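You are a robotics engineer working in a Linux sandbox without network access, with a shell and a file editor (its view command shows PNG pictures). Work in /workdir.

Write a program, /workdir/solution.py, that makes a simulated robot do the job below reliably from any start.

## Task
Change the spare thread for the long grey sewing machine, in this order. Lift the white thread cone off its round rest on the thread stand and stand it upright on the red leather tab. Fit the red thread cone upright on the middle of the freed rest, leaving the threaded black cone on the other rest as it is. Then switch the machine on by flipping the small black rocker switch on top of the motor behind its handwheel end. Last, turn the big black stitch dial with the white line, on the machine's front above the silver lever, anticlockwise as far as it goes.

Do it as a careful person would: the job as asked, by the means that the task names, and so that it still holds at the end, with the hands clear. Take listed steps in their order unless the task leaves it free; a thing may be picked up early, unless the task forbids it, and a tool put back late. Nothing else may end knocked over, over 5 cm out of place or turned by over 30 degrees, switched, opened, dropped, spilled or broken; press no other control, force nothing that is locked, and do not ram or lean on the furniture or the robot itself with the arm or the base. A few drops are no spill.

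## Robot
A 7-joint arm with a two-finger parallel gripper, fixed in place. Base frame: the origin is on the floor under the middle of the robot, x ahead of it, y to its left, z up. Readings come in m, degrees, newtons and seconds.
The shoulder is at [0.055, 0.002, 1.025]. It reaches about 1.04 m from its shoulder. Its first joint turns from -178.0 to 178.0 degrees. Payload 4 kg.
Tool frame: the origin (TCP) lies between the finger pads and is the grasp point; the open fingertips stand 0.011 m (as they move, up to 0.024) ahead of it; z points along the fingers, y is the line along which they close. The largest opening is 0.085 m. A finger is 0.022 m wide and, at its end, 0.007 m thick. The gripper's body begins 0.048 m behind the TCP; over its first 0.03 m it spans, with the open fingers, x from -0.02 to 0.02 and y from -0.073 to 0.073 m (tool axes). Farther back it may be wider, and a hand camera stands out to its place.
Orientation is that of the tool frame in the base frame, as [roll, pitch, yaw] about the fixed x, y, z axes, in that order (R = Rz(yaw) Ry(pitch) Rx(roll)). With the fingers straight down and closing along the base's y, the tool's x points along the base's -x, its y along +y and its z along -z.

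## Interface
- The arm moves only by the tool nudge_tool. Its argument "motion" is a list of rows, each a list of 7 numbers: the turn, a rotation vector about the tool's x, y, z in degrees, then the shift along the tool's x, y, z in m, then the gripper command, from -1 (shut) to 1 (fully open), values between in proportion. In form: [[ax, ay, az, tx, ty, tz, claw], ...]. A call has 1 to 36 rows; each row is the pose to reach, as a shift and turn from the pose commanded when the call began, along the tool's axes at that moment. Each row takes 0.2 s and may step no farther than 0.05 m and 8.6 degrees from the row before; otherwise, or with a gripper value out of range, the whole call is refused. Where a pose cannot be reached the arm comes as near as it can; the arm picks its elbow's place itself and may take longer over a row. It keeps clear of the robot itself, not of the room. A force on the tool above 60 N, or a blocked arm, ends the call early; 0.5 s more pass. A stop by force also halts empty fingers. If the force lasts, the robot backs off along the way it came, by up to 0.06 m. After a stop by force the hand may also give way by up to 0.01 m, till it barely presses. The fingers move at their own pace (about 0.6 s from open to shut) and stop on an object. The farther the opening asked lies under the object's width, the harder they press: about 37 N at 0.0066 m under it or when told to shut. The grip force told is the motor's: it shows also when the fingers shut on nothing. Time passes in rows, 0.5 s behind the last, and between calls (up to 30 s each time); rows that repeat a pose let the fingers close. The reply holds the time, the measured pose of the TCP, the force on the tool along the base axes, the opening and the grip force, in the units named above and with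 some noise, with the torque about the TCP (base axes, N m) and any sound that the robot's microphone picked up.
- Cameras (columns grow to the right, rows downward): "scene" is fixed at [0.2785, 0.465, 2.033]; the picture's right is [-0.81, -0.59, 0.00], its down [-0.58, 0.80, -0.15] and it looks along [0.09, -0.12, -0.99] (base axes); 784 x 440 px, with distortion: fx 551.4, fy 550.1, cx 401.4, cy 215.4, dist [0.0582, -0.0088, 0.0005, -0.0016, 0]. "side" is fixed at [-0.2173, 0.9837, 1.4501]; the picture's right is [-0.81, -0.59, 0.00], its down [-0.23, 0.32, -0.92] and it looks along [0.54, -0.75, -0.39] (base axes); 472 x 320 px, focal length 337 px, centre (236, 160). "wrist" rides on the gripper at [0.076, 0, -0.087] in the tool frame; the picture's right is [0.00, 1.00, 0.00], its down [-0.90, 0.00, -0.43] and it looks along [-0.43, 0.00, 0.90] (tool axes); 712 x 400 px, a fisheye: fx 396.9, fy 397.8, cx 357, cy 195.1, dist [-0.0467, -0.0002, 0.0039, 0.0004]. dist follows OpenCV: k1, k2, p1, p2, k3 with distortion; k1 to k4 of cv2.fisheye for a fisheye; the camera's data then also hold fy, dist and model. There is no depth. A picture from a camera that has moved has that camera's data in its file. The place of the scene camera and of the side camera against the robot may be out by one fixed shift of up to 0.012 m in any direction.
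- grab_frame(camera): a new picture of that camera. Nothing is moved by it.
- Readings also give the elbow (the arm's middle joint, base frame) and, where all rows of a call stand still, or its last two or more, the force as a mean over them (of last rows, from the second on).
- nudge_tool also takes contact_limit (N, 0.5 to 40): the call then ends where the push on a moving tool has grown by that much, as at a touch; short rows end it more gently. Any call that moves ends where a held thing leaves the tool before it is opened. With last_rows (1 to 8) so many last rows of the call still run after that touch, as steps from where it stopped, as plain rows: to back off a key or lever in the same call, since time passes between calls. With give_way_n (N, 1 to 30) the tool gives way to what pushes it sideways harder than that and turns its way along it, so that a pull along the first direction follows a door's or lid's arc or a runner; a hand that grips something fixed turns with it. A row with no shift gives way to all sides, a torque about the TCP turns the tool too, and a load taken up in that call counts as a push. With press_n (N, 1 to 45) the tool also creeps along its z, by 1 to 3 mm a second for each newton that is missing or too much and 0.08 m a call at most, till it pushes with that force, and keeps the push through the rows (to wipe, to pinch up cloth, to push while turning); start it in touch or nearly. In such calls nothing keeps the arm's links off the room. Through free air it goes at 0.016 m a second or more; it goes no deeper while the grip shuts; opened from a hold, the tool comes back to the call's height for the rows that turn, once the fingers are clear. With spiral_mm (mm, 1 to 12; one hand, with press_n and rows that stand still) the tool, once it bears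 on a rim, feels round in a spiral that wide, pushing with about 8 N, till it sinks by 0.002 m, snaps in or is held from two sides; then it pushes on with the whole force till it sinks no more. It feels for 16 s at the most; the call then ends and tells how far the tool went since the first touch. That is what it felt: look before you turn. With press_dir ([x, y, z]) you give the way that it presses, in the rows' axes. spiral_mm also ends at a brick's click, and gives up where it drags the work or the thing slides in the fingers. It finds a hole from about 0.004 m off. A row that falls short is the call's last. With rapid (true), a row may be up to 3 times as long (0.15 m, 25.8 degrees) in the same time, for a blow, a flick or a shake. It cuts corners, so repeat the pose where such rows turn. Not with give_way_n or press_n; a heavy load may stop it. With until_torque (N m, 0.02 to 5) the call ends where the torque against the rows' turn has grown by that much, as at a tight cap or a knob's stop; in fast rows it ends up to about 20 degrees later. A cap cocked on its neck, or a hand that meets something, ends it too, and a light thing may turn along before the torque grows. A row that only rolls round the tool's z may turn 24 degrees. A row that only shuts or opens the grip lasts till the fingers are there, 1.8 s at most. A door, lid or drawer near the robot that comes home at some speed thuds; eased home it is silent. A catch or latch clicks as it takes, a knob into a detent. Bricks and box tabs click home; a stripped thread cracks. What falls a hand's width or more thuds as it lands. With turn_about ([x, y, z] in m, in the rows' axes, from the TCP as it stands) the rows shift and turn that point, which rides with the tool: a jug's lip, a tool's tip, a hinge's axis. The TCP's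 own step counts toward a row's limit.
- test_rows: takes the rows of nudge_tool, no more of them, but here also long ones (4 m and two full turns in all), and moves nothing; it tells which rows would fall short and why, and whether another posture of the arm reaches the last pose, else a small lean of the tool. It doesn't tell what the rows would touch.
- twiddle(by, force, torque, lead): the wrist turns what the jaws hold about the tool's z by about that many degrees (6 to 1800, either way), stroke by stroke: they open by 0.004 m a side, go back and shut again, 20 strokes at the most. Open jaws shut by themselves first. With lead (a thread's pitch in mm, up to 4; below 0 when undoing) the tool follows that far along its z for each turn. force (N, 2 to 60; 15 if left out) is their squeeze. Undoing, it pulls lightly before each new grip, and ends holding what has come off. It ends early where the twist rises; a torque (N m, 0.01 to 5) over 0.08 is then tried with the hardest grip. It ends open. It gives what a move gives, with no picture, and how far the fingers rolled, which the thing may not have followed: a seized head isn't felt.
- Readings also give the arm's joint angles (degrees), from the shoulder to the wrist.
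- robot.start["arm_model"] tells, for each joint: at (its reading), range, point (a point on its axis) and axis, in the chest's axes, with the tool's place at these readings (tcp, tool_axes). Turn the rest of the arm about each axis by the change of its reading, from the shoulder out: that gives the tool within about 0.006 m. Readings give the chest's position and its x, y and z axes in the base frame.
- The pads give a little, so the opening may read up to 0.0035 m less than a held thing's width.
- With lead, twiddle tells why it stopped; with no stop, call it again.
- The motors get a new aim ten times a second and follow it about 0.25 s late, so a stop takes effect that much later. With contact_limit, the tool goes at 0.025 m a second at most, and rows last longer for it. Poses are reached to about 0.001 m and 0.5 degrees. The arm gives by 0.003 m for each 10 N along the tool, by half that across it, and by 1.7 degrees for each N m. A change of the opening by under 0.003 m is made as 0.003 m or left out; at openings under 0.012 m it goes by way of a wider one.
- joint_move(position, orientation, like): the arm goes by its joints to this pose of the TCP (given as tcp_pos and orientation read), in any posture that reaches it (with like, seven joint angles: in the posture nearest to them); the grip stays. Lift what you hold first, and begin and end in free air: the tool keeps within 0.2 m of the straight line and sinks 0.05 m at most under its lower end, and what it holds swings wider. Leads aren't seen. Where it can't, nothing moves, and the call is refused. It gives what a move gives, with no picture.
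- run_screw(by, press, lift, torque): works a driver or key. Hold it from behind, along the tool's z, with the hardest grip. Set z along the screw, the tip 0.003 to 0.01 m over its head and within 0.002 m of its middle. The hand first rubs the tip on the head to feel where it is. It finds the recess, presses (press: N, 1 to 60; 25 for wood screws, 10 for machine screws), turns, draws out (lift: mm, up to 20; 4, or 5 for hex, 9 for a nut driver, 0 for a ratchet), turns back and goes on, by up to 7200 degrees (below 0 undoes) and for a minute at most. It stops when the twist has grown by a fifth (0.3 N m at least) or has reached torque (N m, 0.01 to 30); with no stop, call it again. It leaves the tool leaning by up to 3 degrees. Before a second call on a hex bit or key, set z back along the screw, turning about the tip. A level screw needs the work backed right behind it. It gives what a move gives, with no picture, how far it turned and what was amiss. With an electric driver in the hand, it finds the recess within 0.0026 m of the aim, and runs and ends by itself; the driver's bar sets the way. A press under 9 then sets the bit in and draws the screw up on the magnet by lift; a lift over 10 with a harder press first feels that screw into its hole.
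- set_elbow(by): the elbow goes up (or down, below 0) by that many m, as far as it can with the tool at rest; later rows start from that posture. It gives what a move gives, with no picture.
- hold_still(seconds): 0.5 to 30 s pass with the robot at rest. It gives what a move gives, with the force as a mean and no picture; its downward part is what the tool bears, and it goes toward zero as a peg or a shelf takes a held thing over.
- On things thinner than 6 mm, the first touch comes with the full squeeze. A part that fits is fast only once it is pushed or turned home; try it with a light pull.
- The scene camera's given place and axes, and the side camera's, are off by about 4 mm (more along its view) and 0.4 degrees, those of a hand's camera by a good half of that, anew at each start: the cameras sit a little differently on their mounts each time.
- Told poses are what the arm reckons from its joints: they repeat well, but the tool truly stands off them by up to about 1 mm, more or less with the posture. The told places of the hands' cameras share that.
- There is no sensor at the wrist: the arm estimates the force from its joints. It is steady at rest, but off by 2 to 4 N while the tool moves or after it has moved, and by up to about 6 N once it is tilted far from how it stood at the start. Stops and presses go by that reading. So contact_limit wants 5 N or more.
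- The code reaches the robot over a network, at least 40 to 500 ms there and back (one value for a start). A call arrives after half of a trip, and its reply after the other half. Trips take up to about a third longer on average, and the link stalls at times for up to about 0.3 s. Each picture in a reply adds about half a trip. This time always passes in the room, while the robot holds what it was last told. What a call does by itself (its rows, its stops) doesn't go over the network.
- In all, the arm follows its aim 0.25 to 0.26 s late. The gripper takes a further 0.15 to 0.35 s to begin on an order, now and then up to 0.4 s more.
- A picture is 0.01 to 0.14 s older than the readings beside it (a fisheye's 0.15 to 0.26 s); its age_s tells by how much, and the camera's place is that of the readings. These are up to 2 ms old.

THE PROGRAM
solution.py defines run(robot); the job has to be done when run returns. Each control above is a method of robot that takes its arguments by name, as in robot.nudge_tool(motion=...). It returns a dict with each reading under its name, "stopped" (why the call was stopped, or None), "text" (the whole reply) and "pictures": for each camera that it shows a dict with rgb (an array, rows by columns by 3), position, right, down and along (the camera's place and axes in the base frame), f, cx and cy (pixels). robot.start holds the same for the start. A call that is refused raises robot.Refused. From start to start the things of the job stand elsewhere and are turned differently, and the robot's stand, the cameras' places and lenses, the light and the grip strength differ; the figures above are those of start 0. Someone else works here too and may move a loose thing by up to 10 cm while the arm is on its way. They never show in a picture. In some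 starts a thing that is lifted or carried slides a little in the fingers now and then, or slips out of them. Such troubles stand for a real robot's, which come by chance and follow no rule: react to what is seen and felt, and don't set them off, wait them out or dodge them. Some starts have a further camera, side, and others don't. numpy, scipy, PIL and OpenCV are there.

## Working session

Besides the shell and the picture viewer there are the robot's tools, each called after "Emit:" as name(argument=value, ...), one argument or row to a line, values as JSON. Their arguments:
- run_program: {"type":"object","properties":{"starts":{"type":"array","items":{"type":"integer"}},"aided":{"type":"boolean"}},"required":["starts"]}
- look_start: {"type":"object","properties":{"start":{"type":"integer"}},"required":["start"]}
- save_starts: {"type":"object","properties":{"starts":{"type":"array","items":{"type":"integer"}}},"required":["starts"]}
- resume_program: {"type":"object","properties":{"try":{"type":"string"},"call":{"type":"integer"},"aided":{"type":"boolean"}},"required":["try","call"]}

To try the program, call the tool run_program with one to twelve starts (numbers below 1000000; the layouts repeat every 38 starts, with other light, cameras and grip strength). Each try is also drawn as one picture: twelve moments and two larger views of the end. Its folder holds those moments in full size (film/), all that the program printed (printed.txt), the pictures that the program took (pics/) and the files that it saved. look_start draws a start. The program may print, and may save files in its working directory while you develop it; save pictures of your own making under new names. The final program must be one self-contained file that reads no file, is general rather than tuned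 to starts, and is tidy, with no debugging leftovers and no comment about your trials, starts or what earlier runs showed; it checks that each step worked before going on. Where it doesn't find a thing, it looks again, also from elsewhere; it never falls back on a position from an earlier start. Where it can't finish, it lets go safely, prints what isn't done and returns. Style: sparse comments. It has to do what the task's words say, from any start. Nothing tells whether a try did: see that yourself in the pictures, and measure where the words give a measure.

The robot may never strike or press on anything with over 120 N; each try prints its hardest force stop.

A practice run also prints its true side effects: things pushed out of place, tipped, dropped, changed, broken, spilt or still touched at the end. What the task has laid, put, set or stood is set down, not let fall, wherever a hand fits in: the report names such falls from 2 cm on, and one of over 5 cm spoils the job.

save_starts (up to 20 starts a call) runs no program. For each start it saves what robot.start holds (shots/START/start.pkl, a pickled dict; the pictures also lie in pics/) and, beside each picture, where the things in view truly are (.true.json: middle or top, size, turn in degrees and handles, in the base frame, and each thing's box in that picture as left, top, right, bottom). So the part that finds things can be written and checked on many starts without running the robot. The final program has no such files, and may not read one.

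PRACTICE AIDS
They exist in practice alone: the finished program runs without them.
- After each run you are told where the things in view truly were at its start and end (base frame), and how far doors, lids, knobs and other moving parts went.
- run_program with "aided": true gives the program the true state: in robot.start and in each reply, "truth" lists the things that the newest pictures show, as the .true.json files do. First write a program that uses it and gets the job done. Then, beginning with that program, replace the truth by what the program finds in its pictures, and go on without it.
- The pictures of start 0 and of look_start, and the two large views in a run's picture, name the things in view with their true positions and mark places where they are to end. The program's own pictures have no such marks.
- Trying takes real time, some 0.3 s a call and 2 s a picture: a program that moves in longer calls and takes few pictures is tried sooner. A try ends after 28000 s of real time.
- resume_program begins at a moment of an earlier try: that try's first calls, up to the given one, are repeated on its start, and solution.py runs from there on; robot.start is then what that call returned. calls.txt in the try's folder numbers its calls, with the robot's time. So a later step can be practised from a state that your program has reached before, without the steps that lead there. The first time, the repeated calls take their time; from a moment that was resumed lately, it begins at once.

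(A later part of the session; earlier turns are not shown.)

View /tmp/029_start1002_red.png

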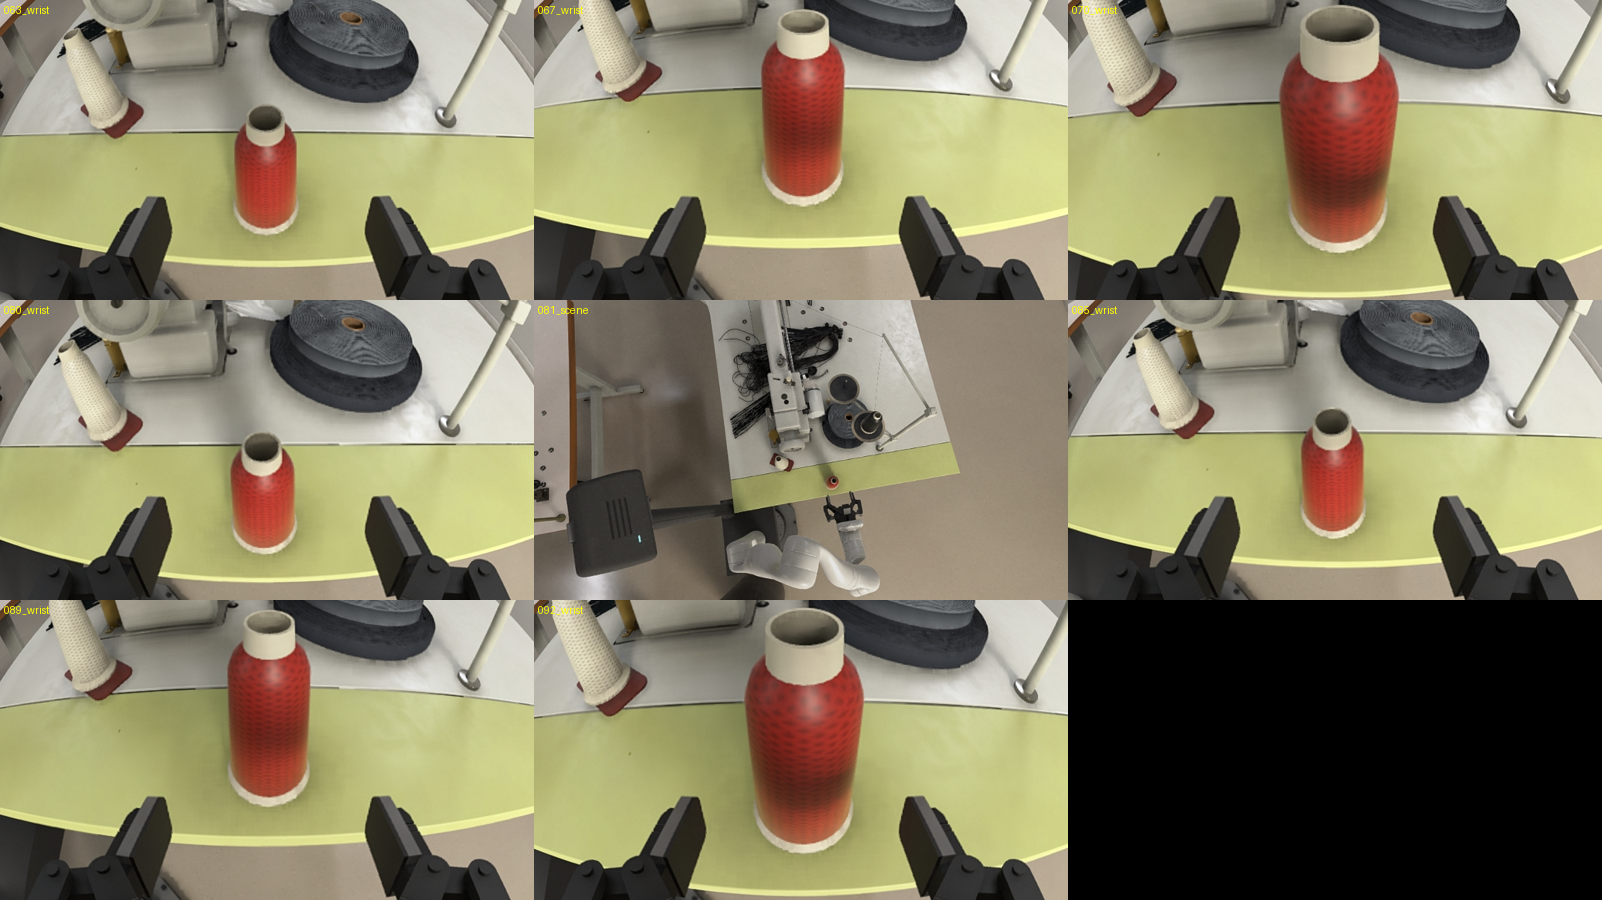

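View /tmp/029_start1003_red.png

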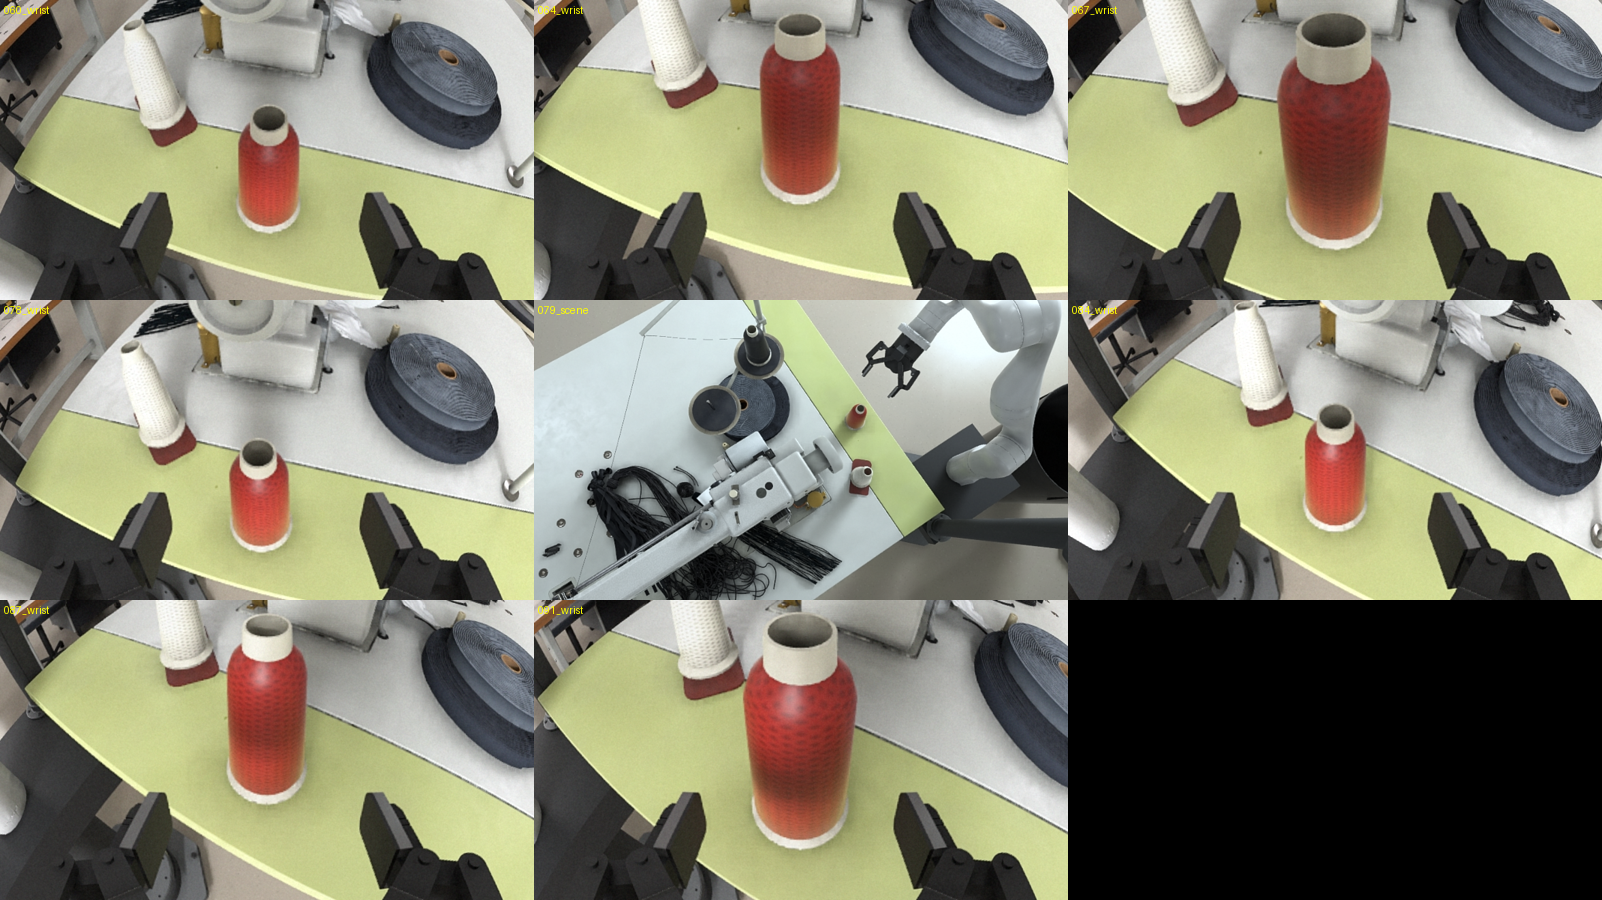

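```bash
cd /workdir; sed -n 1300,1450p solution.py; sed -n 395,420p solution.py; sed -n 1515,1551p solution.py
```

```text
            cost = self.room.route(picks.last[k], puts.first[ends], puts.cost[ends] / 2, 0.05, held, standing(cone))[0]
            alike = (apart(picks.last, picks.last[[k]])[:, 0] < 0.8) & (grip == grip[k]) & ~tried
            picks.cost[alike] += min(2 * cost - carry[k].min(), 30)
            tried |= alike
        self.room.cones[self.name] = cone
        picks.cost = 2 * (picks.cost + 3 * ~tried)
        return picks

    def pick(self, name):
        arm, self.name = self.arm, name
        for _ in range(6):
            arm.fingers(OPEN)
            planned, options = self.room.cones[name], self.plan()
            way, reached = options.ways[arm.reach(options)], 0
            for stage in range(3 if np.allclose(way[0], way[2]) else 2, AT_GRIP + 1):
                cone = self.survey.close_up(name)
                if cone is None or np.linalg.norm(waist(cone) - waist(planned)) > 0.01:
                    break
                off = waist(cone) - waist(planned)
                if arm.line(shifted(way[stage], off), step=0.01 if stage == AT_GRIP else 0.02):
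                    break
                reached = stage
            else:
                arm.fingers(0)
                if 0.04 < arm.gap < 0.06 and arm.reply["grasp_force"] > 10:
                    self.source = vec(*cone[:2, 3], cone[2, 3] if standing(cone) else TABLE)
                    arm.hold(shifted(cone, -arm.tool[:3, 1] * waist(inverse(arm.tool) @ cone)[1]))
                    del self.room.cones[name]
                    if arm.line(*(shifted(T, off) for T in way[AT_GRIP + 1:]), step=0.01):
                        raise Failed(f"the {name} cone met something as it was lifted")
                    if arm.slid > 0.025:
                        raise Failed(f"the {name} cone slid too far in the fingers to be carried")
                    return
                arm.fingers(OPEN)
            arm.line(*way[reached::-1])
            if cone is None:
                self.survey.search(name)
        raise Failed(f"the {name} cone could not be gripped")

    def put(self, find_spot):
        arm = self.arm
        for _ in range(5):
            spot = find_spot()
            options = self.rate(pose(spot), [inverse(arm.held)], LET_GO, True)[0]
            way = options.ways[arm.reach(options, standing(arm.tool @ arm.held))]
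            if self.name == "white" and self.survey.shifted_things():
                continue
            if self.lower(find_spot(), self.way_out(spot)[::-1]):
                return self.release(np.linalg.norm(way[-1, :3, 3] - way[-1 - AT_GRIP, :3, 3]))
            arm.line(*way[-2 - AT_GRIP::-1], step=0.01)
        raise Failed(f"the {self.name} cone could not be set down")

    def lower(self, spot, shifts):
        """Brings the held cone down by way of the shifts; tells whether it is felt to stand on the spot."""
        arm = self.arm

        def doubt():
            """How much lower the foot may hang than is reckoned."""
            return 0.012 + arm.slid / 2

        for x, y, z in shifts[1:]:
            for _ in range(3):
                shift = spot + vec(x, y, max(z, doubt())) - (arm.target @ arm.held)[:3, 3]
                if not arm.line(shifted(arm.target, shift), step=0.005, contact_limit=8):
                    break
            else:
                return False
        touch = np.inf
        for _ in range(6):
            depth = min(0.05, arm.target[2, 3] - spot[2] - 0.035)
            if depth > 0.002 and arm.line(shifted(arm.target, -depth * Z), step=0.0015, contact_limit=6):
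                # The force reading is rough, so the touch has to come twice at one height.
                if touch - arm.tool[2, 3] < 0.002:
                    return (arm.tool @ arm.held)[2, 3] < spot[2] + doubt()
                touch = arm.tool[2, 3]
        return False

    def release(self, back):
        arm = self.arm
        foot = (arm.tool @ arm.held)[:3, 3]
        height = REST_TOP if foot[2] > 1 else TABLE + TAB[2] / 2
        self.room.cones[self.name] = pose(vec(*foot[:2], height))
        arm.fingers(LET_GO)
        arm.line(arm.target @ pose(-back * Z), step=0.015)
        arm.fingers(OPEN)

    def put_back(self):
        """Sets a held cone down where it was taken or, failing that, on the nearest free part of the table."""
        if self.arm.held is None:
            return
        places = self.survey.table(0.06, radius=0.3)
        places = places[(self.room.free(places + 0.1 * Z, supports=False) > 0.09)
                        & (places[:, :2] > np.add(TABLE_BOX[0][:2], 0.06)).all(1)]
        places = places[np.argsort(np.linalg.norm(places - self.arm.tool[:3, 3], axis=1))]
        for spot in (self.source, *places[:4]):
            try:
                return self.put(lambda: spot)
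            except Dropped as drop:
                return self.recover(drop.args[0])
            except Failed:
                continue

    def recover(self, cone):
        """After a drop: out of the way, then look for the cone."""
        foot = cone[:3, 3]
        on_rest = np.hypot(*foot[:2]) < 0.05 and foot[2] > REST_TOP - 0.02
        self.room.cones[self.name] = pose(vec(*foot[:2], REST_TOP if on_rest else TABLE))
        self.arm.fingers(LET_GO)
        self.arm.slide(-0.08 * self.arm.target[:3, 2], self.name)
        self.arm.fingers(OPEN)
        self.survey.search(self.name)


ROCKER_LOOKS = [(ROCKER, 0.17, 90, 90, 90), (ROCKER, 0.2, 90, 72, 30), (ROCKER, 0.22, 90, 90), (ROCKER, 0.26, 90, 84)]
DIAL_LOOKS = [(DIAL, 0.19, 0, 24), (DIAL, 0.22, 20, 36), (DIAL, 0.22, -20, 36), (DIAL, 0.25, 0, 48)]
DIAL_STOP = 60  # where the white line stands at the anticlockwise stop


def tip_on(point, R):
    """The pose that puts the lowest edge of the shut fingertips on a point."""
    corners = np.array([(x, y, fingertip(0)) for x in (-0.011, 0.011) for y in (-0.007, 0.007)]) @ R.T
    return pose(point - corners[corners[:, 2] < corners[:, 2].min() + 0.0005].mean(0), R)


def see(survey, looks, find, read, what):
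    """A control's place and setting."""
    for view in survey.looks(looks):
        place = find(view)
        setting = None if place is None else read(view, place)
        if setting is not None:
            return place, setting
    raise Failed(f"the {what} is not in sight")


def press_rocker(arm, point, most):
    """Pushes on a slant, the way the rocker's top goes, in small steps till it clicks."""
    slant, ways, costs = vec(0.5, 0, -0.866), [], []
    for pitch in (70, 60, 50):
        for heading in range(-90, 91, 30):
            for roll in (0, 180, 90, -90):
                start = tip_on(point - 0.004 * slant, aim(heading, pitch, roll))
                ways.append([shifted(start, height * Z) for height in (0.055, 0.03, 0.01)])
                costs.append(np.sqrt(abs(heading) / 5) + (70 - pitch) / 5 + 2 * (roll % 180 > 0))
    arm.fingers(0)
    above, _, near = ways[arm.reach(arm.rate(ways, 0, costs=costs))]
    start = shifted(near, -0.01 * Z)
    arm.line(start, step=0.008)
    idle = arm.force
    for depth in np.arange(0.003, 0.045, 0.0015):
        stopped = arm.line(shifted(start, depth * slant))
        if stopped or "click" in arm.reply["text"] or np.linalg.norm(arm.force - idle) > most:
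        self.q = np.radians(reply["joint angles"])
        self.gap = reply["finger_gap"]
        if reply.get("stopped"):
            self.aimed = self.measured
        if self.held is not None:
            self.feel_hold()

    def hold(self, cone):
        self.held, self.width, self.slid = inverse(self.tool) @ cone, self.gap, 0.0

    def feel_hold(self):
        """A cone that slides down lets the fingers close by its taper."""
        if self.gap < 0.02 or self.reply["grasp_force"] < 5 or "left the tool" in (self.reply["stopped"] or ""):
            cone, self.held = self.tool @ self.held, None
            raise Dropped(cone)
        slide = (self.width - self.gap) / TAPER
        self.held, self.width, self.slid = self.held @ pose(-slide * Z), self.gap, self.slid + slide

    @property
    def bench(self):
        return np.eye(4) if self.room.bench is None else self.room.bench

    @property
    def tool(self):
        return inverse(self.bench) @ self.measured

    raise Failed("the dial does not come to its stop")


def check_cones(porter):
    for name in ("red", "white"):
        if not porter.survey.seated(name, LEEWAY + 0.002):
            porter.move(name)
    next(porter.survey.looks(OVERVIEWS), None)


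def let_go(porter):
    arm = porter.arm
    with suppress(Failed, arm.robot.Refused):
        porter.put_back()
        if arm.held is None:
            arm.fingers(OPEN)
    if arm.held is not None:
        print(f"The {porter.name} cone is still in the hand: no safe place for it could be reached.")


def run(robot):
    survey = Survey(Arm(robot))
    porter = Porter(survey)
    steps = [("finding the things on the bench", survey.begin),
             ("standing the white cone on the leather tab", lambda: porter.move("white")),
             ("fitting the red cone on the rest", lambda: porter.move("red")),
             ("switching the machine on", lambda: switch_on(survey)),
             ("turning the stitch dial to its stop", lambda: turn_dial(survey)),
             ("checking that both cones still stand in their places", lambda: check_cones(porter))]
    for k, (_, step) in enumerate(steps):
        try:
            step()
        except (Failed, robot.Refused) as trouble:
            print(f"Stopped: {trouble}. Not done: {'; '.join(what for what, _ in steps[k:])}.")
            let_go(porter)
            return
    print("All steps are done.")
```

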